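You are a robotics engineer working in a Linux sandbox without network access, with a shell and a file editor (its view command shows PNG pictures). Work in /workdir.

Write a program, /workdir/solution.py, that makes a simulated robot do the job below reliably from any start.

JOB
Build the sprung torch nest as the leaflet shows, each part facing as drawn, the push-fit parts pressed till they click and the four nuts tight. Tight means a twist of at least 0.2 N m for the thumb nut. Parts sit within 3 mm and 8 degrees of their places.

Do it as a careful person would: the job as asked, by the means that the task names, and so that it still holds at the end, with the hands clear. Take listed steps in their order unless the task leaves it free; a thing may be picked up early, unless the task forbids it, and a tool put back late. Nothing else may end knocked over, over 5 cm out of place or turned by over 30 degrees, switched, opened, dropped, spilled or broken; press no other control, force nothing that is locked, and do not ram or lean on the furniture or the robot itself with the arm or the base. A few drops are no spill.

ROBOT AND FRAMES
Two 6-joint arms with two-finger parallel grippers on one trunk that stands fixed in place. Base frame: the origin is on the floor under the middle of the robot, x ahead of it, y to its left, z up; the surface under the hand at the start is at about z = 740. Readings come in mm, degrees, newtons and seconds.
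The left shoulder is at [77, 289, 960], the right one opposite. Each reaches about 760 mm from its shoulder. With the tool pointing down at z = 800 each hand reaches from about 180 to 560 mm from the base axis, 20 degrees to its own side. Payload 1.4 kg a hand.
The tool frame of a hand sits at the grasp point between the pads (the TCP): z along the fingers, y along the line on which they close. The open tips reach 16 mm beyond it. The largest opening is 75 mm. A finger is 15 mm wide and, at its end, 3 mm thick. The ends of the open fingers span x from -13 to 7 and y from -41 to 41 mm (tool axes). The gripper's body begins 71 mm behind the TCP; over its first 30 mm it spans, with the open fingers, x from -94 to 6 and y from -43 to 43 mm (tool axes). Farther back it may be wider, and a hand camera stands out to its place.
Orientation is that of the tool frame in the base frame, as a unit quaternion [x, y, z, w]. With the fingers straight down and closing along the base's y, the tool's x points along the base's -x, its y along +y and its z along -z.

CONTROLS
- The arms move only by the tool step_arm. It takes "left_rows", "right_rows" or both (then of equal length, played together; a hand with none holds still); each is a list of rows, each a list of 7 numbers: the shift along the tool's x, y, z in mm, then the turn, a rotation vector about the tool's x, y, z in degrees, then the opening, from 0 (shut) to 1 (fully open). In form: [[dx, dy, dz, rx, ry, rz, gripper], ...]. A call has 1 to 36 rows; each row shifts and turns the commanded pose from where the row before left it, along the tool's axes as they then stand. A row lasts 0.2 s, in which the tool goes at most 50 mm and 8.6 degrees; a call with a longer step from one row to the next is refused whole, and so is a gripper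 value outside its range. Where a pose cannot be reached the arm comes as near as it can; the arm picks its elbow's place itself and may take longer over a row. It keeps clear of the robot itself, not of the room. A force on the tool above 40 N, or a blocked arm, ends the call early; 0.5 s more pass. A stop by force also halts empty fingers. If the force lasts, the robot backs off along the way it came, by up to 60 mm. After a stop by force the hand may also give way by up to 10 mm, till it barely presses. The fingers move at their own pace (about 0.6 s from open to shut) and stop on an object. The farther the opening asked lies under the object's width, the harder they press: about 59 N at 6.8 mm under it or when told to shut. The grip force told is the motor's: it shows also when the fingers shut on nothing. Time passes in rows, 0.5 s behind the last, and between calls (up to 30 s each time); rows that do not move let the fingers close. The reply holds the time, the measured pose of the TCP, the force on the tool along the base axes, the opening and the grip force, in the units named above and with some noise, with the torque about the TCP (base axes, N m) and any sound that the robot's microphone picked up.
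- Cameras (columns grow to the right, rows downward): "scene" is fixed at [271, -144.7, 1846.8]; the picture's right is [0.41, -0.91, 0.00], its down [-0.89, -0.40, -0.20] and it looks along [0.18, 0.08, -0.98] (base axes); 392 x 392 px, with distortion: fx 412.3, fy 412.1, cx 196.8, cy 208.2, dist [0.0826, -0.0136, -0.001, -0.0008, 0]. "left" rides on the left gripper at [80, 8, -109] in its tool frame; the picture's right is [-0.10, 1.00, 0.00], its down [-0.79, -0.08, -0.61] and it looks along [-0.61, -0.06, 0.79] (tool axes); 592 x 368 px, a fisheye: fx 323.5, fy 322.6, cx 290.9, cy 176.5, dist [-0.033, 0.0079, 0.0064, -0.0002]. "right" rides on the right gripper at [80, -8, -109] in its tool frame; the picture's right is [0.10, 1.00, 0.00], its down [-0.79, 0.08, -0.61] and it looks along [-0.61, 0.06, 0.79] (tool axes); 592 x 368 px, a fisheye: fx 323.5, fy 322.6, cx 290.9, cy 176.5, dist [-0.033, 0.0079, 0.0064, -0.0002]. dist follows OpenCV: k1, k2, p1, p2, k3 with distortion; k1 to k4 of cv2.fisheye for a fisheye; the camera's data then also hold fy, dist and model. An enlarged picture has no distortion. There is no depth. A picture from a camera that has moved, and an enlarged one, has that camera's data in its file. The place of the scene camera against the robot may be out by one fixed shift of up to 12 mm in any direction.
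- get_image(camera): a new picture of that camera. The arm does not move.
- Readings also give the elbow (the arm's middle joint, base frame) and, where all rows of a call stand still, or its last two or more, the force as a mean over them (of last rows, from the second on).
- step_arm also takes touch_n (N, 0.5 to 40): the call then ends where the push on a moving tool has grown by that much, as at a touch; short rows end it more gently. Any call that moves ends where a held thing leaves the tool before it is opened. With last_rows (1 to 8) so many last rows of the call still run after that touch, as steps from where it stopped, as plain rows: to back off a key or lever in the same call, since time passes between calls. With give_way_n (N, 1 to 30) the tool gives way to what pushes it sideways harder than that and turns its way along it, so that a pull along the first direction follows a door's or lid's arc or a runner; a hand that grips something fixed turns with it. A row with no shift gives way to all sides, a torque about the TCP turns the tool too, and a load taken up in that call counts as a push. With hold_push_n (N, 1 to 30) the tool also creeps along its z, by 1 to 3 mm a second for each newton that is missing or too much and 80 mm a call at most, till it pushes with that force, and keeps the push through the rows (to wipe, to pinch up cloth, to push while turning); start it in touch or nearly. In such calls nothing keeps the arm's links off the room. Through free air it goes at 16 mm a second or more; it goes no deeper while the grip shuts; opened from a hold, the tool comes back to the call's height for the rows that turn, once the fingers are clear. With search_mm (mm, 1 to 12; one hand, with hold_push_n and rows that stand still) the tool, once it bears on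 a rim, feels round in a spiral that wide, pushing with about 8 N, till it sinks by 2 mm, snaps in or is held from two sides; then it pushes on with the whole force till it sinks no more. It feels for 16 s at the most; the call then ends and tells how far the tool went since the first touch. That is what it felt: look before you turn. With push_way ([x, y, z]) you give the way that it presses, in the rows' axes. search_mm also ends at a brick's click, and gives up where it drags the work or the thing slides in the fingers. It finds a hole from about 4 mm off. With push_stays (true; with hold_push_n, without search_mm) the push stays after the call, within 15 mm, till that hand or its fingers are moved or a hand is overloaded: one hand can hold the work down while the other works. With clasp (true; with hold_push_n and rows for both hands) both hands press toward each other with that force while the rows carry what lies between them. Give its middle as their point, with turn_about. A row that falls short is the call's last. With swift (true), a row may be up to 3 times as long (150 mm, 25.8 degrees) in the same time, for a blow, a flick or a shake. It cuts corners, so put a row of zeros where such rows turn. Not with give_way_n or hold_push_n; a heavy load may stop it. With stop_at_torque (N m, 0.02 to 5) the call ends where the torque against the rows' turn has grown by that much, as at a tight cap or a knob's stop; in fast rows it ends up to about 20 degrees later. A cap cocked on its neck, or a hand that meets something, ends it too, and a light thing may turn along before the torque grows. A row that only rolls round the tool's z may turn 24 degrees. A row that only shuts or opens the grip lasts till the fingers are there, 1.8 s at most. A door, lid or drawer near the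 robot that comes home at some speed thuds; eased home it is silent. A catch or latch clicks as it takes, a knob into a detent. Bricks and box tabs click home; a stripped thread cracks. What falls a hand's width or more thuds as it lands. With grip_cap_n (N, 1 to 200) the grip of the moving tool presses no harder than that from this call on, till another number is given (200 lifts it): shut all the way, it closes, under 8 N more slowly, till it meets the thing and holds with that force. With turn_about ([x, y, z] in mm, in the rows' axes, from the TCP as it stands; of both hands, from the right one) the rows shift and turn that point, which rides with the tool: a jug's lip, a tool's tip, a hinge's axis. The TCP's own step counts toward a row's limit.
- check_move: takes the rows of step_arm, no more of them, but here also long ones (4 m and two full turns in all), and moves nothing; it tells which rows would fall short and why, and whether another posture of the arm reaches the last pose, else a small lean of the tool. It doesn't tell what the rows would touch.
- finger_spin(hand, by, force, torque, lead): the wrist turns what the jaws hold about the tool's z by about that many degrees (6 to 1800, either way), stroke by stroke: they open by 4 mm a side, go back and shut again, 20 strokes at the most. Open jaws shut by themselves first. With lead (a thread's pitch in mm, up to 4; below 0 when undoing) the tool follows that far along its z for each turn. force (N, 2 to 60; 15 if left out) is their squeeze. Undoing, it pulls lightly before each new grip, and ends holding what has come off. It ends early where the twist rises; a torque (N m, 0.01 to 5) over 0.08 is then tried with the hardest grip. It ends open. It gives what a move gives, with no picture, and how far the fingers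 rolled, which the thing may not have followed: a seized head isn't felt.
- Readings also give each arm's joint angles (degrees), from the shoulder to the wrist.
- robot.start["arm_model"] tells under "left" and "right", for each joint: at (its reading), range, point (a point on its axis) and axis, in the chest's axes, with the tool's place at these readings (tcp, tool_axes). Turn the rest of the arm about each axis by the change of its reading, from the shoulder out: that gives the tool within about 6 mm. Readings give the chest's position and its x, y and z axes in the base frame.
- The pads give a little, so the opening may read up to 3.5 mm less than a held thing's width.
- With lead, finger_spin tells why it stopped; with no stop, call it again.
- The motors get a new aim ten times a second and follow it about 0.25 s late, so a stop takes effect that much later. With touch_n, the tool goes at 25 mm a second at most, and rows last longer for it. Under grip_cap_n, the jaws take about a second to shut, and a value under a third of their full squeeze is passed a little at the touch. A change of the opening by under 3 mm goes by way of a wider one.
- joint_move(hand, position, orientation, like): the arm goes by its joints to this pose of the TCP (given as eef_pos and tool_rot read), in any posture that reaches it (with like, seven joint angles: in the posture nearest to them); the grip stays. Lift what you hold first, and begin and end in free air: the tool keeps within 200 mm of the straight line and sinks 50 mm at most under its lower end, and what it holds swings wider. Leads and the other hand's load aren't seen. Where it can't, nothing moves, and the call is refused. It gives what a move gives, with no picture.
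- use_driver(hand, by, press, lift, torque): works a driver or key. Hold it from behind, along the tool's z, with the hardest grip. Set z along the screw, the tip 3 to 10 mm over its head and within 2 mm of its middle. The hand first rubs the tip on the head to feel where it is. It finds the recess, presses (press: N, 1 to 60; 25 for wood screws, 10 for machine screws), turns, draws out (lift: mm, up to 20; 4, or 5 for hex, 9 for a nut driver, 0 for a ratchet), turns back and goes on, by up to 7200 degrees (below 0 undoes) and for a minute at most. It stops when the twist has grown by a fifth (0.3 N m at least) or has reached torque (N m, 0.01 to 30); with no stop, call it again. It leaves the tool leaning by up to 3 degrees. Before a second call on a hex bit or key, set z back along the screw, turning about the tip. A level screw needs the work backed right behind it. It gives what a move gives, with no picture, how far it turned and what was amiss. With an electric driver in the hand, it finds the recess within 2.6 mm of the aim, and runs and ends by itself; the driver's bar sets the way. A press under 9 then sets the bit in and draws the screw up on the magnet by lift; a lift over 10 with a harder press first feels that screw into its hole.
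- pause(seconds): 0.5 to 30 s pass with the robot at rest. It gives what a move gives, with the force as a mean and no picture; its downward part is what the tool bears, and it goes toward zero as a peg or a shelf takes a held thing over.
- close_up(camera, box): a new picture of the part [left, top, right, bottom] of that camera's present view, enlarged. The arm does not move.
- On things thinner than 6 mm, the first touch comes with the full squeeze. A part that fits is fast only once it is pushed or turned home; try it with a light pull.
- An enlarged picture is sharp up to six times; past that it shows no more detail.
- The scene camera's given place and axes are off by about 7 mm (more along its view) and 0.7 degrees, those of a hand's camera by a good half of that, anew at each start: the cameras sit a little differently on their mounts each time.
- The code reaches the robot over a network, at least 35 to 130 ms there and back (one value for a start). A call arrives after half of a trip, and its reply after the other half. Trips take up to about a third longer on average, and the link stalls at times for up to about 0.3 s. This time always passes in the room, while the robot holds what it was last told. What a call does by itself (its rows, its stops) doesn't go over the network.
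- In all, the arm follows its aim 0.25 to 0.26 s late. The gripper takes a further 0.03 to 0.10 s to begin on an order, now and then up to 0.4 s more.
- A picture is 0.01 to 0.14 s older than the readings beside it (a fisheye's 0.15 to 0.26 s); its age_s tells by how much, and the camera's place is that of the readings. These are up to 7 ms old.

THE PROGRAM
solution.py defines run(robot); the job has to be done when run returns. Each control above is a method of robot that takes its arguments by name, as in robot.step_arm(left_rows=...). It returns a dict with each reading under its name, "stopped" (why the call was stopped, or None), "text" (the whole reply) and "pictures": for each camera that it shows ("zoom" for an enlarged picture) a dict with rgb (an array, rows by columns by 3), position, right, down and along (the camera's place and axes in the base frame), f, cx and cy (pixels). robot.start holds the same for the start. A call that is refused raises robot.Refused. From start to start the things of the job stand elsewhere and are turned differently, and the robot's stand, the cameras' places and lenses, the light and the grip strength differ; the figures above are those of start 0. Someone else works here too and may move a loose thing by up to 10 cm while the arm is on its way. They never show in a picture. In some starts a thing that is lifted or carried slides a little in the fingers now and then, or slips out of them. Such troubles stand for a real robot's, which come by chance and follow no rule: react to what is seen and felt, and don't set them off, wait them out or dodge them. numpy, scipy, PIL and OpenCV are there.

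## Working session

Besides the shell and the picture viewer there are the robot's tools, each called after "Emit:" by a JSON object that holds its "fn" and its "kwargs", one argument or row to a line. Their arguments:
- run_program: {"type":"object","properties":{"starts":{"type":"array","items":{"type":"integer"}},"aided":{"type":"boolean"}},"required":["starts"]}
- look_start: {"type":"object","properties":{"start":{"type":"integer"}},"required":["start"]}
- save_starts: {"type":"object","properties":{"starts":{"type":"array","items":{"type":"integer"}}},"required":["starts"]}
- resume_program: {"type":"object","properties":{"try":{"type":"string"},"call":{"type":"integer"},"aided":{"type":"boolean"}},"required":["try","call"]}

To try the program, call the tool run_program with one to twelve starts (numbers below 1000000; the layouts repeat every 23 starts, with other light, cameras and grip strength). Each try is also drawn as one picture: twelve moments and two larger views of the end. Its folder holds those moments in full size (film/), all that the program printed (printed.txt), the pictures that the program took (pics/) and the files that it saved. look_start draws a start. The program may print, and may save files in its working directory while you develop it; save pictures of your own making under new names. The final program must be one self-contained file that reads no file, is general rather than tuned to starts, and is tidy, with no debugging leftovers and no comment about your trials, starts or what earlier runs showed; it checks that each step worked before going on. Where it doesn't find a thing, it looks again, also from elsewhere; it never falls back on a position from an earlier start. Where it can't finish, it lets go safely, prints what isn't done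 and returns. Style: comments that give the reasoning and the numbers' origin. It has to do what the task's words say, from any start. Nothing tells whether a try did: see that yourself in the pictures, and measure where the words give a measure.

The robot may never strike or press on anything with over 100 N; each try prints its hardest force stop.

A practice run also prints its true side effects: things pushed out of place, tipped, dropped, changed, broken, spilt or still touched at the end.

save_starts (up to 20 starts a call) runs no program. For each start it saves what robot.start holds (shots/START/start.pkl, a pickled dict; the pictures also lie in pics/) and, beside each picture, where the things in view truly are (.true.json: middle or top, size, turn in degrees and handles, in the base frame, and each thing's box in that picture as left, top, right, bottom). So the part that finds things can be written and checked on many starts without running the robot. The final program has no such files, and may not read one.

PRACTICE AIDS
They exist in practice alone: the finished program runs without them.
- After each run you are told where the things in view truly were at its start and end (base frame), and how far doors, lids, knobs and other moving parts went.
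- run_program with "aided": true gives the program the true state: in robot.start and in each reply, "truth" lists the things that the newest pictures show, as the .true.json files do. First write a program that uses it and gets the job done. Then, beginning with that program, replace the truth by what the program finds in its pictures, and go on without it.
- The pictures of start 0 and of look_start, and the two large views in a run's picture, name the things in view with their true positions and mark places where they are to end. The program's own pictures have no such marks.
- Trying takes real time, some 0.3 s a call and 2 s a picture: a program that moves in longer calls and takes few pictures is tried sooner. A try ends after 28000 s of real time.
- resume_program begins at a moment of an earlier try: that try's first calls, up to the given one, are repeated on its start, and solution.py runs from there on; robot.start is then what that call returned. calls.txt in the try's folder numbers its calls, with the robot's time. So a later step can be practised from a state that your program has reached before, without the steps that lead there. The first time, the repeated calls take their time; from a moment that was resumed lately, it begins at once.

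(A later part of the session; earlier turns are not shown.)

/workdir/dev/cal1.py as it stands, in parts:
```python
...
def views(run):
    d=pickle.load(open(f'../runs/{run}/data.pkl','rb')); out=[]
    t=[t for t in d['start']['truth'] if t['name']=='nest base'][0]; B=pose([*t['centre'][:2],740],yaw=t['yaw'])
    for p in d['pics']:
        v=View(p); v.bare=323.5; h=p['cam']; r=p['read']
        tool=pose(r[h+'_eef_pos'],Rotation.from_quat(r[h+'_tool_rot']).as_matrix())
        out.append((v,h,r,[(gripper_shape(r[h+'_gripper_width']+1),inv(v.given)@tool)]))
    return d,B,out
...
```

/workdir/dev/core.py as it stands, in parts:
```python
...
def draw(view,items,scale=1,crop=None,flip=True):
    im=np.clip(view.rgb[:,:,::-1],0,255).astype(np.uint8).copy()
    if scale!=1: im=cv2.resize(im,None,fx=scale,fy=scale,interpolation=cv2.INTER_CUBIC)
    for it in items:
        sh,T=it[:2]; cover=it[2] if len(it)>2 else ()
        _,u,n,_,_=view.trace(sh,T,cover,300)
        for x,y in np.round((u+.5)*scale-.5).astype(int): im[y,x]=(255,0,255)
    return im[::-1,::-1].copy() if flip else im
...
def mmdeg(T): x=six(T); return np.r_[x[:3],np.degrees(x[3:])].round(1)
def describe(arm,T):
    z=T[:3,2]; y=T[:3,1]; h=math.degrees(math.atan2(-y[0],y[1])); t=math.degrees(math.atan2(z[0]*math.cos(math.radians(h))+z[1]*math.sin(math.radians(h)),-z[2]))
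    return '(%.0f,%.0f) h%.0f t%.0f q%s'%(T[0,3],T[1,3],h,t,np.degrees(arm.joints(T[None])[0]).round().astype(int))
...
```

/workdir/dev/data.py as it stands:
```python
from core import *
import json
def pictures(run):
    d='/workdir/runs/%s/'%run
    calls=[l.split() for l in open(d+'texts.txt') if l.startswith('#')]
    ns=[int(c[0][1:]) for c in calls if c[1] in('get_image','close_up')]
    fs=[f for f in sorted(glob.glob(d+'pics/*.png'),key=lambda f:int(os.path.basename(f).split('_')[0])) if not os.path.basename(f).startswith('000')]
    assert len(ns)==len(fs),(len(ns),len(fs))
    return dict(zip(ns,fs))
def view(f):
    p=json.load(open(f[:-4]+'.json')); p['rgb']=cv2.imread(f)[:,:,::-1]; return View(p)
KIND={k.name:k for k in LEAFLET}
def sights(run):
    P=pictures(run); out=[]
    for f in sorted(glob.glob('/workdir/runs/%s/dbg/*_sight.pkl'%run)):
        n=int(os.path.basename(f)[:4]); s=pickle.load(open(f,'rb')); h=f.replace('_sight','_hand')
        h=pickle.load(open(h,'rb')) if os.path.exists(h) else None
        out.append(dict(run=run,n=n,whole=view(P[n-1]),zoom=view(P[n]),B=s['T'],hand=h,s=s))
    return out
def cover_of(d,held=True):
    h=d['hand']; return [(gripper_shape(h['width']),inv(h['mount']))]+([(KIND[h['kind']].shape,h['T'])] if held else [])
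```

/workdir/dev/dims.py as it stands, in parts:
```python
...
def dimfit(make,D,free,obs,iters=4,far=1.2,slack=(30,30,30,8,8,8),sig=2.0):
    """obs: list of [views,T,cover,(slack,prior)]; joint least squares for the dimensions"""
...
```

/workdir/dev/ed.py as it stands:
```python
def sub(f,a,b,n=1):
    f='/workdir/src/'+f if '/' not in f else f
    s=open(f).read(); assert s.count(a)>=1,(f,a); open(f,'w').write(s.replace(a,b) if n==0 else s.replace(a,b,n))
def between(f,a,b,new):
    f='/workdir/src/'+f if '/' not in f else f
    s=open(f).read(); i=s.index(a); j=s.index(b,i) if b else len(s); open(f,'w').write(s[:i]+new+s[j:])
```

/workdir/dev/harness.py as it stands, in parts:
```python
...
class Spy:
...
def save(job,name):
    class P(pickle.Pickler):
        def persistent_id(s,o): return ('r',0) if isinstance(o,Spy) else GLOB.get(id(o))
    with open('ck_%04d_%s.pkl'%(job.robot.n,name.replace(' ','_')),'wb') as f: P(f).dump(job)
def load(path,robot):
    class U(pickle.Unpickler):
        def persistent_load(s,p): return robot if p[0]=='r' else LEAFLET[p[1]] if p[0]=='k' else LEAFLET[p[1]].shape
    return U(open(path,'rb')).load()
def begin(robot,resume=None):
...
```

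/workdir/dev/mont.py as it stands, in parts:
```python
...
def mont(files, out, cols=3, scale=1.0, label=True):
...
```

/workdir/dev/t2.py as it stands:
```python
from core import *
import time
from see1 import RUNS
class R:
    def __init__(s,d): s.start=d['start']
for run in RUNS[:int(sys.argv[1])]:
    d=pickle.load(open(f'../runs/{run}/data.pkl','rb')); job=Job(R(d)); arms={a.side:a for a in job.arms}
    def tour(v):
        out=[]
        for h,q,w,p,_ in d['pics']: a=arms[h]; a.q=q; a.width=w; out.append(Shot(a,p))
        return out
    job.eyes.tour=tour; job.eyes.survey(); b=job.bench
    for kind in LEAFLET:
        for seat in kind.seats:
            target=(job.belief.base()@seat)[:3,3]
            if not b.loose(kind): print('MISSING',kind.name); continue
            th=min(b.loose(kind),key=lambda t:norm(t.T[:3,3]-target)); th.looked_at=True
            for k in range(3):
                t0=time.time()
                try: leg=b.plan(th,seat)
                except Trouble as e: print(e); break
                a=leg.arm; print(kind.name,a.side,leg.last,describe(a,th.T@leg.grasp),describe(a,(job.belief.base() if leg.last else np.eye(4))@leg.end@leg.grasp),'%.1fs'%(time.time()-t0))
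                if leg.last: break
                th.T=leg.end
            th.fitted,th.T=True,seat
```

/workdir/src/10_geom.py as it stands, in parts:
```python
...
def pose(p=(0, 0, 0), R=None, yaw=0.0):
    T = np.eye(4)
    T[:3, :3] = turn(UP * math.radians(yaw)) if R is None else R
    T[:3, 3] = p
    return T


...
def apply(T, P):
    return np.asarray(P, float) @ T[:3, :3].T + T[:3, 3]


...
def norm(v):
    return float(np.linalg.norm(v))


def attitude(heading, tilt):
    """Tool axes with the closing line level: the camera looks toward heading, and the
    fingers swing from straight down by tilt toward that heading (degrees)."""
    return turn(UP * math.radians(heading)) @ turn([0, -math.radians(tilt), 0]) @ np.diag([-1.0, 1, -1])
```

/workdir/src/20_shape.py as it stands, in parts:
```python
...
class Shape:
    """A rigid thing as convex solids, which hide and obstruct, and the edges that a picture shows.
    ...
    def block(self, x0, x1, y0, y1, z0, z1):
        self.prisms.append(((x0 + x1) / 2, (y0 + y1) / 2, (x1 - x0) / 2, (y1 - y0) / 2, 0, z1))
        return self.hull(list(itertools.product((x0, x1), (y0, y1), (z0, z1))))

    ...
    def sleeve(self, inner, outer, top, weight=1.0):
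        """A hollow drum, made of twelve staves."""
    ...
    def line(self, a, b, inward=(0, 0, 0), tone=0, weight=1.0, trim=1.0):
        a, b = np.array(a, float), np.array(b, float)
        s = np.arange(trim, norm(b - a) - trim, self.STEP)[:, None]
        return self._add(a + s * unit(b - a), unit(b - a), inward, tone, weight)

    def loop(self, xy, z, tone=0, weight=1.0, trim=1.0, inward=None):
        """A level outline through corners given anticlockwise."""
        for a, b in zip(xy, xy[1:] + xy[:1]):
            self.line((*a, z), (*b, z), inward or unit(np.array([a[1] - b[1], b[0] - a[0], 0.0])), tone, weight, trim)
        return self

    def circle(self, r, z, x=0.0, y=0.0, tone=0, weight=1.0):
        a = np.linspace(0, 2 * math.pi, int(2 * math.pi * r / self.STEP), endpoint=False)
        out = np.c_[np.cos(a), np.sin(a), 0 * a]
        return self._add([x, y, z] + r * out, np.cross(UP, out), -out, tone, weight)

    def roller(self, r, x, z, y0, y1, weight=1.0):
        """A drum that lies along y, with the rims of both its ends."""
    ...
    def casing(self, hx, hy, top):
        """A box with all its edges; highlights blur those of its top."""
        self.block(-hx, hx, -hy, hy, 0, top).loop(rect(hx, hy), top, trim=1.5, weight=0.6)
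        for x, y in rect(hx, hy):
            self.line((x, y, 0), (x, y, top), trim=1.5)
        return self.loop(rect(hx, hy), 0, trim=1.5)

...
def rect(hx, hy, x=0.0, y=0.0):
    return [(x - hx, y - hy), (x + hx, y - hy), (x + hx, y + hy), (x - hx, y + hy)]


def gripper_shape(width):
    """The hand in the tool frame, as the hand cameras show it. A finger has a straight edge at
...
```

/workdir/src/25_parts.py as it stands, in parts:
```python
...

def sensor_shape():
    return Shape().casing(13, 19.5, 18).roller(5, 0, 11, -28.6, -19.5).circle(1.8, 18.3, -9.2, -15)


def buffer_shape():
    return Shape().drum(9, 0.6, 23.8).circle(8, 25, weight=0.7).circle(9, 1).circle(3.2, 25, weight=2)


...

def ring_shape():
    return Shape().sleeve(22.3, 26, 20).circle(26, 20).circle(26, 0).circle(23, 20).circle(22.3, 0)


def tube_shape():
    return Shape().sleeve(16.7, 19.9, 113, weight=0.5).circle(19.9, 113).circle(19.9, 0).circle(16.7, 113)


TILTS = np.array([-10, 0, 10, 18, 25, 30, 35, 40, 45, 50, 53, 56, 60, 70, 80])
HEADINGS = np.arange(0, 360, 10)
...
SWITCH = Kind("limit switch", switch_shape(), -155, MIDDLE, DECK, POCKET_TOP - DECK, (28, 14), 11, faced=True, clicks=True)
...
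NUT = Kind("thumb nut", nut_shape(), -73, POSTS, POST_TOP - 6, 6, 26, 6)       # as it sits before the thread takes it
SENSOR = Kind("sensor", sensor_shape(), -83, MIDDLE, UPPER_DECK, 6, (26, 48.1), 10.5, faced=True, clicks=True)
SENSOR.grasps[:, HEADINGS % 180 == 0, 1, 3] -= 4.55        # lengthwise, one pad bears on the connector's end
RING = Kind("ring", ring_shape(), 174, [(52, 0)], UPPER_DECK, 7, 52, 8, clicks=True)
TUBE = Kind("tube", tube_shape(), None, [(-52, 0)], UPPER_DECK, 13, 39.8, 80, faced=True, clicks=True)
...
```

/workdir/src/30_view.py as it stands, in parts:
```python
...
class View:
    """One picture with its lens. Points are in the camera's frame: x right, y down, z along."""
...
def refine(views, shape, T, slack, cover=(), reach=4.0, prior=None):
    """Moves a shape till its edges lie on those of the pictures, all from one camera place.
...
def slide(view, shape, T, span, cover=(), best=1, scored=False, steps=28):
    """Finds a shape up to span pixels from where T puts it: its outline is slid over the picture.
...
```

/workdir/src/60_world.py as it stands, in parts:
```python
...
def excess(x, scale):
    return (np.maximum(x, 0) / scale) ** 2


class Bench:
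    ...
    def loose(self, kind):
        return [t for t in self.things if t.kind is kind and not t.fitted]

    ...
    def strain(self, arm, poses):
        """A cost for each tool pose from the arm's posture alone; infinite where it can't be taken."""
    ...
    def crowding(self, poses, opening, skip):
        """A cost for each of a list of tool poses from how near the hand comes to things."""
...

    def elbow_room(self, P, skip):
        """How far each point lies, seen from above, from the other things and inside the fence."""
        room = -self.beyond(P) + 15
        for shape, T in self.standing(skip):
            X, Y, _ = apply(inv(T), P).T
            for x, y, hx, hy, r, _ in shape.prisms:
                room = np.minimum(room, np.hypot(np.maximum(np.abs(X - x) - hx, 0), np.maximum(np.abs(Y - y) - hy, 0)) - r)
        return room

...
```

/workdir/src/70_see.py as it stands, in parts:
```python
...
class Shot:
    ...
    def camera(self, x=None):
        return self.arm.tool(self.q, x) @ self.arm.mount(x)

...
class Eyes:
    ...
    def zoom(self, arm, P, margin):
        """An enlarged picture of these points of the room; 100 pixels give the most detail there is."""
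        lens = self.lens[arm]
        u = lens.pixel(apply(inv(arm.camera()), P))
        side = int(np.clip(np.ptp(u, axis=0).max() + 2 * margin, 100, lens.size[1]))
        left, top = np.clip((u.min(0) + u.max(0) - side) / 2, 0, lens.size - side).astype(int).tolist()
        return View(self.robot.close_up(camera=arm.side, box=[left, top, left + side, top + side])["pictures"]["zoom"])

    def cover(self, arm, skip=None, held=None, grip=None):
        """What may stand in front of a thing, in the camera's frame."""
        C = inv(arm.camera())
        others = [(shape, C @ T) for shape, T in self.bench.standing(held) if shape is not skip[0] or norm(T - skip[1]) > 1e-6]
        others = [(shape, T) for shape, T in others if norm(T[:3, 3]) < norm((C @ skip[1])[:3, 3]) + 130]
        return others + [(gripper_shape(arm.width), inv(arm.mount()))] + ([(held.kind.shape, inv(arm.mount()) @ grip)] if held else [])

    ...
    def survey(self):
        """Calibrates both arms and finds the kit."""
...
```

View /workdir/v/a.png

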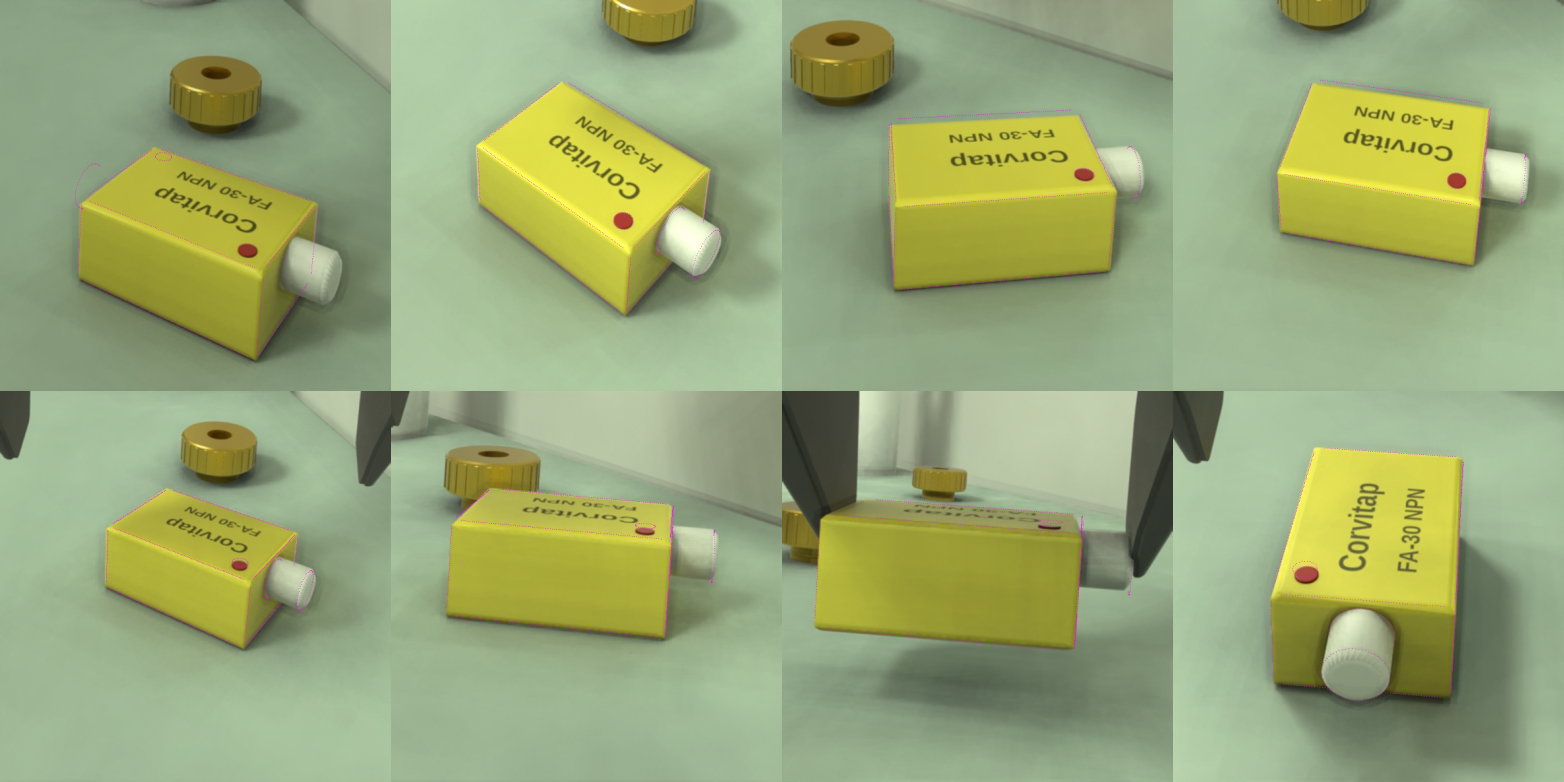

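```bash
cd /workdir/dev; cat > t20.py <<'E'
from data import *
from dims import *
V=pickle.load(open('../runs/036_start1/views.pkl','rb'))
def box(hx,hy,top): return Shape().casing(hx,hy,top)
res=[]
base=[(d['zoom'],inv(d['C'])@pose((589,-398,740),yaw=-46)) for d in V[:4]]
for hx in (12,12.5,13,13.5):
  for hy in (19,20,21):
    for top in (16,17,18):
        sh=box(hx,hy,top); s=[]
        for v,T0 in base:
            fits=[]
            for sc in (.96,1,1.04):
                T=T0.copy(); T[:3,3]*=sc
                fits+=[refine([v],sh,S,(9,9,9,.5,.5,2),(),2,T) for S in slide(v,sh,T,40,(),1,steps=14)]
            b=max(fits,key=lambda f:f.share); s.append((b.share,(inv(T0)@b.T)[2,3]))
        res.append((np.mean(s,0).round(2).tolist(),hx,hy,top))
for r in sorted(res)[::-1][:10]: print(r)
E
python3 t20.py
```

```text
([0.85, 7.07], 12.5, 19, 16)
([0.85, 5.03], 13, 20, 16)
([0.83, 5.92], 13, 19, 16)
([0.83, 2.78], 13.5, 20, 16)
([0.83, 0.34], 13.5, 20, 17)
([0.82, 0.53], 13, 20, 17)
([0.82, -0.98], 13.5, 21, 17)
([0.81, 5.14], 13.5, 19, 16)
([0.81, 1.4], 12.5, 20, 18)
([0.8, 3.79], 12, 20, 18)
```

```bash
cd /workdir/dev; cat > t19.py <<'E'
from data import *
from dims import *
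V=pickle.load(open('../runs/036_start1/views.pkl','rb'))
def make(D):
    s=Shape().block(-D['hx'],D['hx'],-D['hy'],D['hy'],0,D['top']).loop(rect(D['tx'],D['ty']),D['top'],trim=1.5,weight=.8)
    for x,y in rect(D['hx'],D['hy']): s.line((x,y,0),(x,y,16),trim=1.5)
    s.loop(rect(D['bx'],D['by']),D['bz'],trim=1.5)
    return s.roller(D['r'],0,D['z'],-D['end'],-D['hy']).circle(D['lr'],D['lz'],D['lx'],D['ly'],weight=2)
D0=dict(hx=13.3,hy=20.3,tx=13.2,ty=20.2,bx=13.2,by=20.2,bz=.2,top=16.7,r=4.8,z=10.8,end=28.3,lr=1.8,lx=-9.2,ly=-15,lz=17.5)
obs=[]; sh=make(D0)
for d in V:
    if d['kind']!='sensor': continue
    v=d['zoom']; cover=[(gripper_shape(d['width']),inv(d['mount']))]
    T0=inv(d['C'])@pose((589,-398,740),yaw=-46); fits=[]
    for sc in (.96,1,1.04):
        T=T0.copy(); T[:3,3]*=sc
        fits+=[refine([v],sh,S,(9,9,9,.5,.5,2),cover,2,T) for S in slide(v,sh,T,50,cover,2)]
    b=max(fits,key=lambda f:f.share); print(round(b.share,2),mmdeg(d['C']@b.T)); obs.append([[v],b.T,cover,(9,9,9,.5,.5,2),b.T])
P=pictures('035_start1')
for f in sorted(glob.glob('../runs/035_start1/dbg/*_locate.pkl')+glob.glob('../runs/035_start1/dbg/*_hand.pkl'))[:10]:
    h=pickle.load(open(f,'rb'))
    if h['kind']!='sensor': continue
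    n=int(os.path.basename(f)[:4]); v=view(P[n]); cover=[(gripper_shape(h['width']),inv(h['mount']))]; fits=[]
    for sc in (.91,.94,.97,1,1.03):
        T=pose(h['T'][:3,3]*sc,h['T'][:3,:3]); fits+=[refine([v],sh,S,(9,9,9,3,3,3),cover,3,T) for S in slide(v,sh,T,30,cover,2)]
    b=max(fits,key=lambda f:f.share); print(n,round(b.share,2),mmdeg(inv(h['T'])@b.T)); obs.append([[v],b.T,cover])
D=dimfit(make,D0,['hy','tx','ty','bx','by','top','r','z','end','lr','lx','ly','lz'],obs,iters=8,far=1.8)
sh=make(D)
mont([draw(o[0][0],[(sh,o[1],o[2])],1) for o in obs[:8]],'../v/a.png',4,.66)
for d,o in zip(V[:4],obs): print(mmdeg(d['C']@o[1]))
E
python3 t19.py
```

```text
0.65 [ 586.9 -395.6  742.    -0.3   -0.5  -45.2]
0.68 [ 586.4 -398.1  742.1    0.    -0.5  -45.2]
0.77 [ 587.2 -395.6  742.3   -0.5   -0.6  -45.5]
0.79 [ 588.  -397.   741.8   -0.6   -0.3  -45.7]
782 0.66 [-1.3 -0.5  1.8 -1.4 -2.7 -1.6]
784 0.76 [-0.4  0.8  1.1  0.1 -2.  -0.1]
789 0.76 [-4.5  1.1  1.   0.1  0.1  0.5]
794 0.74 [-0.2  2.9 -1.   0.5 -0.   0.1]
802 0.66 [-0.1  3.5 -3.4 -2.1 -0.6 -0.1]
806 0.65 [-0.1  2.7 -0.8  2.4 -0.4 -0.1]
share 0.77 hy=20.03(0.03) tx=13.29(0.02) ty=19.96(0.03) bx=13.37(0.02) by=20.03(0.03) top=16.53(0.03) r=4.75(0.02) z=11.37(0.04) end=28.29(0.04) lr=1.84(0.01) lx=-8.82(0.02) ly=-14.99(0.04) lz=17.31(0.03)
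[ 586.8 -395.8  742.2   -0.3   -0.3  -45.2]
[ 587.4 -397.9  741.5   -0.8   -0.2  -45.8]
[ 587.3 -395.5  742.4   -0.5   -0.5  -45.6]
[ 587.9 -397.3  741.7   -0.6   -0.1  -45.7]
```

View /workdir/v/a.png

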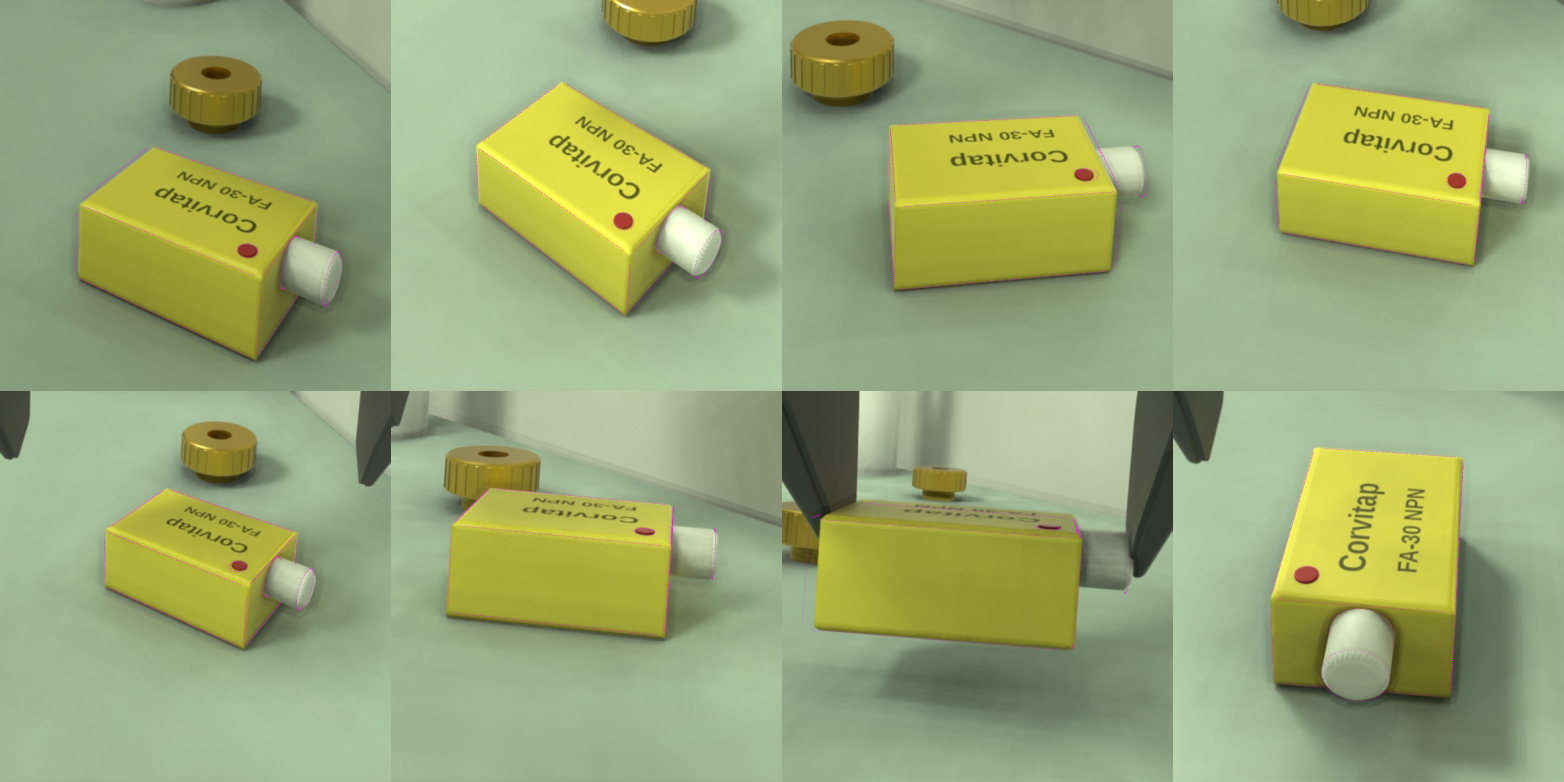

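```bash
cd /workdir/dev; cat > e.py <<'E'
from ed import *
between('25_parts.py','def sensor_shape','def buffer_shape','''def sensor_shape():
    return Shape().casing(13.5, 20.3, 16.8).roller(4.8, 0, 11.5, -28.7, -20.3).circle(1.87, 17.6, -8.95, -15.2, weight=2)


''')
between('25_parts.py','def ring_shape','def tube_shape','''def ring_shape():
    return Shape().sleeve(22.6, 28, 18).circle(28, 18).circle(28, 0).circle(24.47, 18).circle(22.8, 1.4, weight=0.5)


''')
sub('25_parts.py','(26, 48.1), 10.5','(27, 49), 10.5')
sub('25_parts.py','-= 4.55 ','-= 4.2  ')
sub('25_parts.py','UPPER_DECK, 7, 52, 8','UPPER_DECK, 7, 56, 8')
sub('60_world.py','    def elbow_room','''    def viewpoints(self, P):
        """Arms and tool poses, best first, that look at a point from above with the fingers well short of it."""
        turns = np.array([pose(R=attitude(h, t)) for h in HEADINGS for t in TILTS[:8]])
        found = []
        for arm, distance in itertools.product(self.arms, (240, 290, 350)):
            poses, mount = turns.copy(), arm.mount()
            poses[:, :3, 3] = P - turns[:, :3, :3] @ (mount[:3, 3] + distance * mount[:3, 2])
            cost = self.strain(arm, poses) + distance / 60 + 2 * excess(turns[:, 2, 2] + 0.97, 0.1)
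            good = np.argsort(cost)[:12]
            cost = cost[good] + self.crowding(poses[good], arm.FULL, None)
            found += [(c, arm, T) for c, T in zip(cost, poses[good]) if np.isfinite(c)]
        return [view[1:] for view in sorted(found, key=lambda view: view[0])]

    def elbow_room''')
E
python3 e.py; grep -n "width" ../runs/035_start1/out.txt | tail -3; cd /workdir; cat > solution.py <<'E'
import sys; sys.path.insert(0,'/workdir/dev')
from harness import *
def run(robot):
    job=begin(robot); bench=job.bench; data=[]
    try:
        job.eyes.survey(); save(job,'survey')
        for kind in (TUBE,SENSOR,SWITCH):
            thing=bench.loose(kind)[0]; used=[]
            for arm,T in bench.viewpoints(thing.T[:3,3]+UP*kind.height*.55):
                if len(used)>=(3 if kind is TUBE else 1): break
                if any(norm(T[:3,3]-U[:3,3])<70 for U in used): continue
                used.append(T); print('view',kind.name,arm.side,describe(arm,T))
                job.go(arm,T,75)
                r=job.robot.get_image(camera=arm.side); tr=[x for x in r['truth']]
                print([x for x in tr if any(k in x['name'] for k in ('tube','sensor','switch'))])
                whole=r['pictures'][arm.side]; skin=np.vstack(kind.shape.skins)
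                z=job.eyes.zoom(arm,apply(thing.T,skin),30)
                top=job.eyes.zoom(arm,apply(thing.T,skin[skin[:,2]>100]),30) if kind is TUBE else None
                data.append(dict(kind=kind.name,whole=View(whole),zoom=z,top=top,C=arm.camera(),T=thing.T.copy(),mount=arm.mount(),width=arm.width,truth=tr,cover=job.eyes.cover(arm,(kind.shape,thing.T))))
                pickle.dump(data,open('views.pkl','wb'))
    except Exception: traceback.print_exc(file=sys.stdout)
E
cd dev; python3 t2.py 1 | tail -3
```

```text
4:[328 595s r14 c2]   width 24.3 26.0
213:[787 1112s r1726 c27]   width 47.6 48.1
220:[799 1136s r1753 c28]   width 25.7 26.0
sensor right True (284,-168) h90 t25 q[ 26  13 132  21 -21 -64] (565,-121) h74 t25 q[ 18  58  40  65 -20 -56] 0.0s
ring right True (564,-342) h-90 t35 q[ 2 64 43 72 36 91] (611,-129) h-16 t35 q[21 56 47 45 21 30] 0.2s
tube right True (429,-277) h20 t25 q[  3  16 107  30  -6 -18] (513,-103) h4 t25 q[26 37 61 55 10 17] 0.1s
```

Emit:
{"fn": "run_program", "kwargs": {
  "starts": [0,1,2,3,4,6,7,9],
  "aided": true
}}

```text
start 0: the program ran to its end; ended at 110 s after 66 calls; force stops 0; side effects: none; picture: runs/037_start0/film.png
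truly, at the start (base frame, mm): nest base middle [568.0, -118.0, 779.0], turned -15.0 degrees; die spring middle [494.0, 36.0, 755.0], turned 37.0 degrees; die spring middle [428.0, 33.0, 755.0], turned 30.0 degrees; die spring middle [441.0, 253.0, 755.0], turned -19.0 degrees; die spring middle [423.0, 174.0, 755.0], turned -50.0 degrees; nest plate middle [652.0, 125.0, 751.0], turned 83.0 degrees; guide bush middle [513.0, 157.0, 748.0], turned 137.0 degrees; guide bush middle [323.0, -301.0, 748.0], turned 117.0 degrees; guide bush middle [358.0, -47.0, 748.0], turned -50.0 degrees; guide bush middle [769.0, -387.0, 748.0], turned 160.0 degrees; limit switch middle [364.0, -171.0, 755.0], turned 149.0 degrees; stop buffer middle [352.0, 53.0, 753.0], turned -92.0 degrees; stop buffer middle [562.0, 9.0, 753.0], turned -65.0 degrees; thumb nut middle [476.0, -345.0, 747.0], turned 3.0 degrees; thumb nut middle [689.0, -297.0, 747.0], turned -32.0 degrees; thumb nut middle [498.0, -293.0, 747.0], turned 167.0 degrees
truly, at the end (base frame, mm): nest base middle [568.0, -118.0, 779.0], turned -15.0 degrees; die spring middle [494.0, 36.0, 755.0], turned 37.0 degrees; die spring middle [428.0, 33.0, 755.0], turned 30.0 degrees; die spring middle [441.0, 253.0, 755.0], turned -19.0 degrees; die spring middle [423.0, 174.0, 755.0], turned -50.0 degrees; nest plate middle [652.0, 125.0, 751.0], turned 83.0 degrees; guide bush middle [513.0, 157.0, 748.0], turned 137.0 degrees; guide bush middle [323.0, -301.0, 748.0], turned 117.0 degrees; guide bush middle [358.0, -47.0, 748.0], turned -50.0 degrees; guide bush middle [769.0, -387.0, 748.0], turned 160.0 degrees; limit switch middle [364.0, -171.0, 755.0], turned 149.0 degrees; stop buffer middle [352.0, 53.0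, 753.0], turned -92.0 degrees; stop buffer middle [562.0, 9.0, 753.0], turned -65.0 degrees; thumb nut middle [476.0, -345.0, 747.0], turned 3.0 degrees; thumb nut middle [689.0, -297.0, 747.0], turned -32.0 degrees; thumb nut middle [498.0, -293.0, 747.0], turned 167.0 degrees

start 1: the program ran to its end; ended at 66 s after 40 calls; force stops 0; side effects: none; picture: runs/037_start1/film.png
truly, at the start (base frame, mm): nest base middle [544.0, -113.0, 779.0], turned -91.0 degrees; die spring middle [379.0, 61.0, 755.0], turned -97.0 degrees; die spring middle [646.0, -22.0, 755.0], turned -93.0 degrees; die spring middle [551.0, 169.0, 755.0], turned -172.0 degrees; die spring middle [402.0, -20.0, 755.0], turned 103.0 degrees; nest plate middle [659.0, 138.0, 751.0], turned -91.0 degrees; guide bush middle [391.0, -169.0, 748.0], turned 155.0 degrees; guide bush middle [447.0, -108.0, 748.0], turned -63.0 degrees; guide bush middle [401.0, -347.0, 748.0], turned 88.0 degrees; guide bush middle [447.0, -319.0, 748.0], turned -106.0 degrees; limit switch middle [457.0, 220.0, 755.0], turned 74.0 degrees; stop buffer middle [448.0, 123.0, 753.0], turned 162.0 degrees; stop buffer middle [455.0, 31.0, 753.0], turned 102.0 degrees; thumb nut middle [652.0, -421.0, 747.0], turned 158.0 degrees; thumb nut middle [291.0, -274.0, 747.0], turned -134.0 degrees; thumb nut middle [459.0, -259.0, 747.0], turned 179.0 degrees
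truly, at the end (base frame, mm): nest base middle [544.0, -113.0, 779.0], turned -91.0 degrees; die spring middle [379.0, 61.0, 755.0], turned -97.0 degrees; die spring middle [646.0, -22.0, 755.0], turned -93.0 degrees; die spring middle [551.0, 169.0, 755.0], turned -172.0 degrees; die spring middle [402.0, -20.0, 755.0], turned 103.0 degrees; nest plate middle [659.0, 138.0, 751.0], turned -91.0 degrees; guide bush middle [391.0, -169.0, 748.0], turned 155.0 degrees; guide bush middle [447.0, -108.0, 748.0], turned -63.0 degrees; guide bush middle [401.0, -347.0, 748.0], turned 88.0 degrees; guide bush middle [447.0, -319.0, 748.0], turned -106.0 degrees; limit switch middle [457.0, 220.0, 755.0], turned 74.0 degrees; stop buffer middle [448.0, 123.0, 753.0], turned 162.0 degrees; stop buffer middle [455.0, 31.0, 753.0], turned 102.0 degrees; thumb nut middle [652.0, -421.0, 747.0], turned 158.0 degrees; thumb nut middle [291.0, -274.0, 747.0], turned -134.0 degrees; thumb nut middle [459.0, -259.0, 747.0], turned 179.0 degrees

start 2: the program ran to its end; ended at 66 s after 40 calls; force stops 0; side effects: none; picture: runs/037_start2/film.png
truly, at the start (base frame, mm): nest base middle [600.0, -55.0, 779.0], turned -90.0 degrees; die spring middle [476.0, 158.0, 755.0], turned 128.0 degrees; die spring middle [414.0, 82.0, 755.0], turned 54.0 degrees; die spring middle [602.0, 123.0, 755.0], turned 35.0 degrees; die spring middle [362.0, 192.0, 755.0], turned -140.0 degrees; nest plate middle [718.0, 162.0, 751.0], turned -91.0 degrees; guide bush middle [379.0, -41.0, 748.0], turned 30.0 degrees; guide bush middle [526.0, -268.0, 748.0], turned -60.0 degrees; guide bush middle [516.0, -214.0, 748.0], turned 134.0 degrees; guide bush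 middle [429.0, -88.0, 748.0], turned -149.0 degrees; limit switch middle [714.0, -316.0, 755.0], turned -64.0 degrees; stop buffer middle [543.0, 318.0, 753.0], turned 13.0 degrees; stop buffer middle [561.0, 180.0, 753.0], turned 88.0 degrees; thumb nut middle [428.0, -212.0, 747.0], turned 143.0 degrees; thumb nut middle [702.0, 28.0, 747.0], turned -10.0 degrees; thumb nut middle [484.0, 36.0, 747.0], turned -34.0 degrees
truly, at the end (base frame, mm): nest base middle [600.0, -55.0, 779.0], turned -90.0 degrees; die spring middle [476.0, 158.0, 755.0], turned 128.0 degrees; die spring middle [414.0, 82.0, 755.0], turned 54.0 degrees; die spring middle [602.0, 123.0, 755.0], turned 35.0 degrees; die spring middle [362.0, 192.0, 755.0], turned -140.0 degrees; nest plate middle [718.0, 162.0, 751.0], turned -91.0 degrees; guide bush middle [379.0, -41.0, 748.0], turned 30.0 degrees; guide bush middle [526.0, -268.0, 748.0], turned -60.0 degrees; guide bush middle [516.0, -214.0, 748.0], turned 134.0 degrees; guide bush middle [429.0, -88.0, 748.0], turned -149.0 degrees; limit switch middle [714.0, -316.0, 755.0], turned -64.0 degrees; stop buffer middle [543.0, 318.0, 753.0], turned 13.0 degrees; stop buffer middle [561.0, 180.0, 753.0], turned 88.0 degrees; thumb nut middle [428.0, -212.0, 747.0], turned 143.0 degrees; thumb nut middle [702.0, 28.0, 747.0], turned -10.0 degrees; thumb nut middle [484.0, 36.0, 747.0], turned -34.0 degrees

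start 3: the program ran to its end; ended at 112 s after 65 calls; force stops 0; side effects: none; picture: runs/037_start3/film.png
truly, at the start (base frame, mm): nest base middle [573.0, -147.0, 779.0], turned -94.0 degrees; die spring middle [441.0, 141.0, 755.0], turned -16.0 degrees; die spring middle [518.0, 76.0, 755.0], turned -9.0 degrees; die spring middle [359.0, 38.0, 755.0], turned 78.0 degrees; die spring middle [459.0, -20.0, 755.0], turned -89.0 degrees; nest plate middle [656.0, 145.0, 751.0], turned 94.0 degrees; guide bush middle [383.0, -89.0, 748.0], turned -55.0 degrees; guide bush middle [667.0, -75.0, 748.0], turned -80.0 degrees; guide bush middle [335.0, -464.0, 748.0], turned -103.0 degrees; guide bush middle [393.0, -408.0, 748.0], turned 130.0 degrees; limit switch middle [285.0, -31.0, 755.0], turned 89.0 degrees; stop buffer middle [489.0, 221.0, 753.0], turned -111.0 degrees; stop buffer middle [622.0, 2.0, 753.0], turned 86.0 degrees; thumb nut middle [535.0, -407.0, 747.0], turned 64.0 degrees; thumb nut middle [373.0, -325.0, 747.0], turned 83.0 degrees; thumb nut middle [728.0, -379.0, 747.0], turned 20.0 degrees
truly, at the end (base frame, mm): nest base middle [573.0, -147.0, 779.0], turned -94.0 degrees; die spring middle [441.0, 141.0, 755.0], turned -16.0 degrees; die spring middle [518.0, 76.0, 755.0], turned -9.0 degrees; die spring middle [359.0, 38.0, 755.0], turned 78.0 degrees; die spring middle [459.0, -20.0, 755.0], turned -89.0 degrees; nest plate middle [656.0, 145.0, 751.0], turned 94.0 degrees; guide bush middle [383.0, -89.0, 748.0], turned -55.0 degrees; guide bush middle [667.0, -75.0, 748.0], turned -80.0 degrees; guide bush middle [335.0, -464.0, 748.0], turned -103.0 degrees; guide bush middle [393.0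, -408.0, 748.0], turned 130.0 degrees; limit switch middle [285.0, -31.0, 755.0], turned 89.0 degrees; stop buffer middle [489.0, 221.0, 753.0], turned -111.0 degrees; stop buffer middle [622.0, 2.0, 753.0], turned 86.0 degrees; thumb nut middle [535.0, -407.0, 747.0], turned 64.0 degrees; thumb nut middle [373.0, -325.0, 747.0], turned 83.0 degrees; thumb nut middle [728.0, -379.0, 747.0], turned 20.0 degrees

start 4: the program ran to its end; ended at 77 s after 42 calls; force stops 0; side effects: none; picture: runs/037_start4/film.png
truly, at the start (base frame, mm): nest base middle [564.0, -64.0, 779.0], turned -97.0 degrees; die spring middle [570.0, 102.0, 755.0], turned 162.0 degrees; die spring middle [335.0, -61.0, 755.0], turned -17.0 degrees; die spring middle [400.0, -32.0, 755.0], turned 158.0 degrees; die spring middle [488.0, 102.0, 755.0], turned -151.0 degrees; nest plate middle [622.0, 236.0, 751.0], turned 93.0 degrees; guide bush middle [358.0, -135.0, 748.0], turned -156.0 degrees; guide bush middle [674.0, -207.0, 748.0], turned 54.0 degrees; guide bush middle [667.0, 13.0, 748.0], turned 169.0 degrees; guide bush middle [450.0, -250.0, 748.0], turned 113.0 degrees; limit switch middle [448.0, -126.0, 755.0], turned 58.0 degrees; stop buffer middle [378.0, 173.0, 753.0], turned 164.0 degrees; stop buffer middle [393.0, 16.0, 753.0], turned -16.0 degrees; thumb nut middle [432.0, -325.0, 747.0], turned 92.0 degrees; thumb nut middle [546.0, -220.0, 747.0], turned 44.0 degrees; thumb nut middle [623.0, -269.0, 747.0], turned 143.0 degrees
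truly, at the end (base frame, mm): nest base middle [564.0, -64.0, 779.0], turned -97.0 degrees; die spring middle [570.0, 102.0, 755.0], turned 162.0 degrees; die spring middle [335.0, -61.0, 755.0], turned -17.0 degrees; die spring middle [400.0, -32.0, 755.0], turned 158.0 degrees; die spring middle [488.0, 102.0, 755.0], turned -151.0 degrees; nest plate middle [622.0, 236.0, 751.0], turned 93.0 degrees; guide bush middle [358.0, -135.0, 748.0], turned -156.0 degrees; guide bush middle [674.0, -207.0, 748.0], turned 54.0 degrees; guide bush middle [667.0, 13.0, 748.0], turned 169.0 degrees; guide bush middle [450.0, -250.0, 748.0], turned 113.0 degrees; limit switch middle [448.0, -126.0, 755.0], turned 58.0 degrees; stop buffer middle [378.0, 173.0, 753.0], turned 164.0 degrees; stop buffer middle [393.0, 16.0, 753.0], turned -16.0 degrees; thumb nut middle [432.0, -325.0, 747.0], turned 92.0 degrees; thumb nut middle [546.0, -220.0, 747.0], turned 44.0 degrees; thumb nut middle [623.0, -269.0, 747.0], turned 143.0 degrees

start 6: the program ran to its end; ended at 79 s after 43 calls; force stops 0; side effects: none; picture: runs/037_start6/film.png
truly, at the start (base frame, mm): nest base middle [561.0, -76.0, 779.0], turned -87.0 degrees; die spring middle [745.0, 186.0, 755.0], turned -100.0 degrees; die spring middle [348.0, 189.0, 755.0], turned -160.0 degrees; die spring middle [359.0, 29.0, 755.0], turned 108.0 degrees; die spring middle [555.0, 133.0, 755.0], turned 57.0 degrees; nest plate middle [658.0, 166.0, 751.0], turned -90.0 degrees; guide bush middle [363.0, -124.0, 748.0], turned -23.0 degrees; guide bush middle [600.0, -366.0, 748.0], turned -115.0 degrees; guide bush middle [333.0, -46.0, 748.0], turned -68.0 degrees; guide bush middle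 [429.0, -121.0, 748.0], turned -41.0 degrees; limit switch middle [444.0, 297.0, 755.0], turned 51.0 degrees; stop buffer middle [409.0, 46.0, 753.0], turned -18.0 degrees; stop buffer middle [441.0, -19.0, 753.0], turned 112.0 degrees; thumb nut middle [626.0, -264.0, 747.0], turned 116.0 degrees; thumb nut middle [302.0, -184.0, 747.0], turned 42.0 degrees; thumb nut middle [327.0, -365.0, 747.0], turned -81.0 degrees
truly, at the end (base frame, mm): nest base middle [561.0, -76.0, 779.0], turned -87.0 degrees; die spring middle [745.0, 186.0, 755.0], turned -100.0 degrees; die spring middle [348.0, 189.0, 755.0], turned -160.0 degrees; die spring middle [359.0, 29.0, 755.0], turned 108.0 degrees; die spring middle [555.0, 133.0, 755.0], turned 57.0 degrees; nest plate middle [658.0, 166.0, 751.0], turned -90.0 degrees; guide bush middle [363.0, -124.0, 748.0], turned -23.0 degrees; guide bush middle [333.0, -46.0, 748.0], turned -68.0 degrees; guide bush middle [429.0, -121.0, 748.0], turned -41.0 degrees; limit switch middle [444.0, 297.0, 755.0], turned 51.0 degrees; stop buffer middle [409.0, 46.0, 753.0], turned -18.0 degrees; stop buffer middle [441.0, -19.0, 753.0], turned 112.0 degrees; thumb nut middle [626.0, -264.0, 747.0], turned 116.0 degrees; thumb nut middle [302.0, -184.0, 747.0], turned 42.0 degrees; thumb nut middle [327.0, -365.0, 747.0], turned -81.0 degrees; thumb nut middle [531.0, -248.0, 747.0], turned 31.0 degrees

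start 7: the program ran to its end; ended at 64 s after 39 calls; force stops 0; side effects: none; picture: runs/037_start7/film.png
truly, at the start (base frame, mm): nest base middle [526.0, -160.0, 779.0], turned -92.0 degrees; die spring middle [419.0, 56.0, 755.0], turned 105.0 degrees; die spring middle [449.0, -2.0, 755.0], turned -143.0 degrees; die spring middle [465.0, 142.0, 755.0], turned -97.0 degrees; die spring middle [660.0, -90.0, 755.0], turned 65.0 degrees; nest plate middle [640.0, 91.0, 751.0], turned -93.0 degrees; guide bush middle [421.0, -278.0, 748.0], turned -21.0 degrees; guide bush middle [580.0, -456.0, 748.0], turned -105.0 degrees; guide bush middle [486.0, -436.0, 748.0], turned -64.0 degrees; guide bush middle [686.0, -184.0, 748.0], turned 122.0 degrees; limit switch middle [372.0, -282.0, 755.0], turned 172.0 degrees; stop buffer middle [520.0, -5.0, 753.0], turned -65.0 degrees; stop buffer middle [415.0, 191.0, 753.0], turned 0.0 degrees; thumb nut middle [396.0, -466.0, 747.0], turned 19.0 degrees; thumb nut middle [302.0, -208.0, 747.0], turned 158.0 degrees; thumb nut middle [632.0, -255.0, 747.0], turned -83.0 degrees
truly, at the end (base frame, mm): nest base middle [526.0, -160.0, 779.0], turned -92.0 degrees; die spring middle [419.0, 56.0, 755.0], turned 105.0 degrees; die spring middle [449.0, -2.0, 755.0], turned -143.0 degrees; die spring middle [465.0, 142.0, 755.0], turned -97.0 degrees; die spring middle [660.0, -90.0, 755.0], turned 65.0 degrees; nest plate middle [640.0, 91.0, 751.0], turned -93.0 degrees; guide bush middle [421.0, -278.0, 748.0], turned -21.0 degrees; guide bush middle [580.0, -456.0, 748.0], turned -105.0 degrees; guide bush middle [486.0, -436.0, 748.0], turned -64.0 degrees; guide bush middle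 [686.0, -184.0, 748.0], turned 122.0 degrees; limit switch middle [372.0, -282.0, 755.0], turned 172.0 degrees; stop buffer middle [520.0, -5.0, 753.0], turned -65.0 degrees; stop buffer middle [415.0, 191.0, 753.0], turned 0.0 degrees; thumb nut middle [396.0, -466.0, 747.0], turned 19.0 degrees; thumb nut middle [302.0, -208.0, 747.0], turned 158.0 degrees; thumb nut middle [632.0, -255.0, 747.0], turned -83.0 degrees

start 9: the program ran to its end; ended at 72 s after 41 calls; force stops 0; side effects: none; picture: runs/037_start9/film.png
truly, at the start (base frame, mm): nest base middle [609.0, -117.0, 779.0], turned -86.0 degrees; die spring middle [514.0, 78.0, 755.0], turned 126.0 degrees; die spring middle [451.0, -9.0, 755.0], turned -82.0 degrees; die spring middle [567.0, 219.0, 755.0], turned -7.0 degrees; die spring middle [361.0, 152.0, 755.0], turned 71.0 degrees; nest plate middle [700.0, 120.0, 751.0], turned -90.0 degrees; guide bush middle [741.0, -441.0, 748.0], turned -8.0 degrees; guide bush middle [374.0, -124.0, 748.0], turned 20.0 degrees; guide bush middle [634.0, -266.0, 748.0], turned -94.0 degrees; guide bush middle [445.0, -317.0, 748.0], turned -41.0 degrees; limit switch middle [514.0, 19.0, 755.0], turned 15.0 degrees; stop buffer middle [494.0, -89.0, 753.0], turned -19.0 degrees; stop buffer middle [411.0, 137.0, 753.0], turned 54.0 degrees; thumb nut middle [726.0, -202.0, 747.0], turned 146.0 degrees; thumb nut middle [582.0, -298.0, 747.0], turned -143.0 degrees; thumb nut middle [513.0, -442.0, 747.0], turned 22.0 degrees
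truly, at the end (base frame, mm): nest base middle [609.0, -117.0, 779.0], turned -86.0 degrees; die spring middle [514.0, 78.0, 755.0], turned 126.0 degrees; die spring middle [451.0, -9.0, 755.0], turned -82.0 degrees; die spring middle [567.0, 219.0, 755.0], turned -7.0 degrees; die spring middle [361.0, 152.0, 755.0], turned 71.0 degrees; nest plate middle [700.0, 120.0, 751.0], turned -90.0 degrees; guide bush middle [374.0, -124.0, 748.0], turned 20.0 degrees; guide bush middle [634.0, -266.0, 748.0], turned -94.0 degrees; guide bush middle [445.0, -317.0, 748.0], turned -41.0 degrees; limit switch middle [514.0, 19.0, 755.0], turned 15.0 degrees; stop buffer middle [494.0, -89.0, 753.0], turned -19.0 degrees; stop buffer middle [411.0, 137.0, 753.0], turned 54.0 degrees; thumb nut middle [726.0, -202.0, 747.0], turned 146.0 degrees; thumb nut middle [582.0, -298.0, 747.0], turned -143.0 degrees; thumb nut middle [513.0, -442.0, 747.0], turned 22.0 degrees; thumb nut middle [393.0, -260.0, 747.0], turned -53.0 degrees
```

```bash
cd /workdir/dev; grep -h "tube" ../runs/037_*/out.txt | grep -o "{'name': '[a-z ]*tube[^}]*}" | sort | uniq | cut -c1-200; grep -h "view tube" ../runs/037_*/out.txt | cut -c1-60 | head -9; grep -l Trace ../runs/037_*/out.txt; cat > t18.py <<'E'
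from data import *
ims=[]
for s in (0,1,2,3,4,6,7,9):
    D=pickle.load(open('../runs/037_start%d/views.pkl'%s,'rb'))
    ims+=[draw(d['zoom'],[]) for d in D if d['kind']=='tube'][:2]
mont(ims,'../v/a.png',4,.62)
E
python3 t18.py
```

```text
view tube right (385,-280) h-0 t-10 q[ 3 32 73 83  0  2]
view tube right (325,-244) h-20 t10 q[ 11   1 106  62   6  2
view tube right (304,-286) h-0 t0 q[ 3  2 91 85  1  2]
view tube right (565,-361) h-20 t25 q[-6 45 48 65  6 13]
view tube right (590,-296) h-40 t30 q[ 4 52 42 67 20 40]
view tube right (654,-386) h-20 t35 q[-7 65 30 53  7 11]
view tube right (591,-216) h10 t25 q[ 9 52 42 59 -1  1]
view tube right (534,-163) h-10 t25 q[18 41 56 59 11 27]
view tube right (562,-256) h20 t18 q[  5  52  30  79  -5 -13
```

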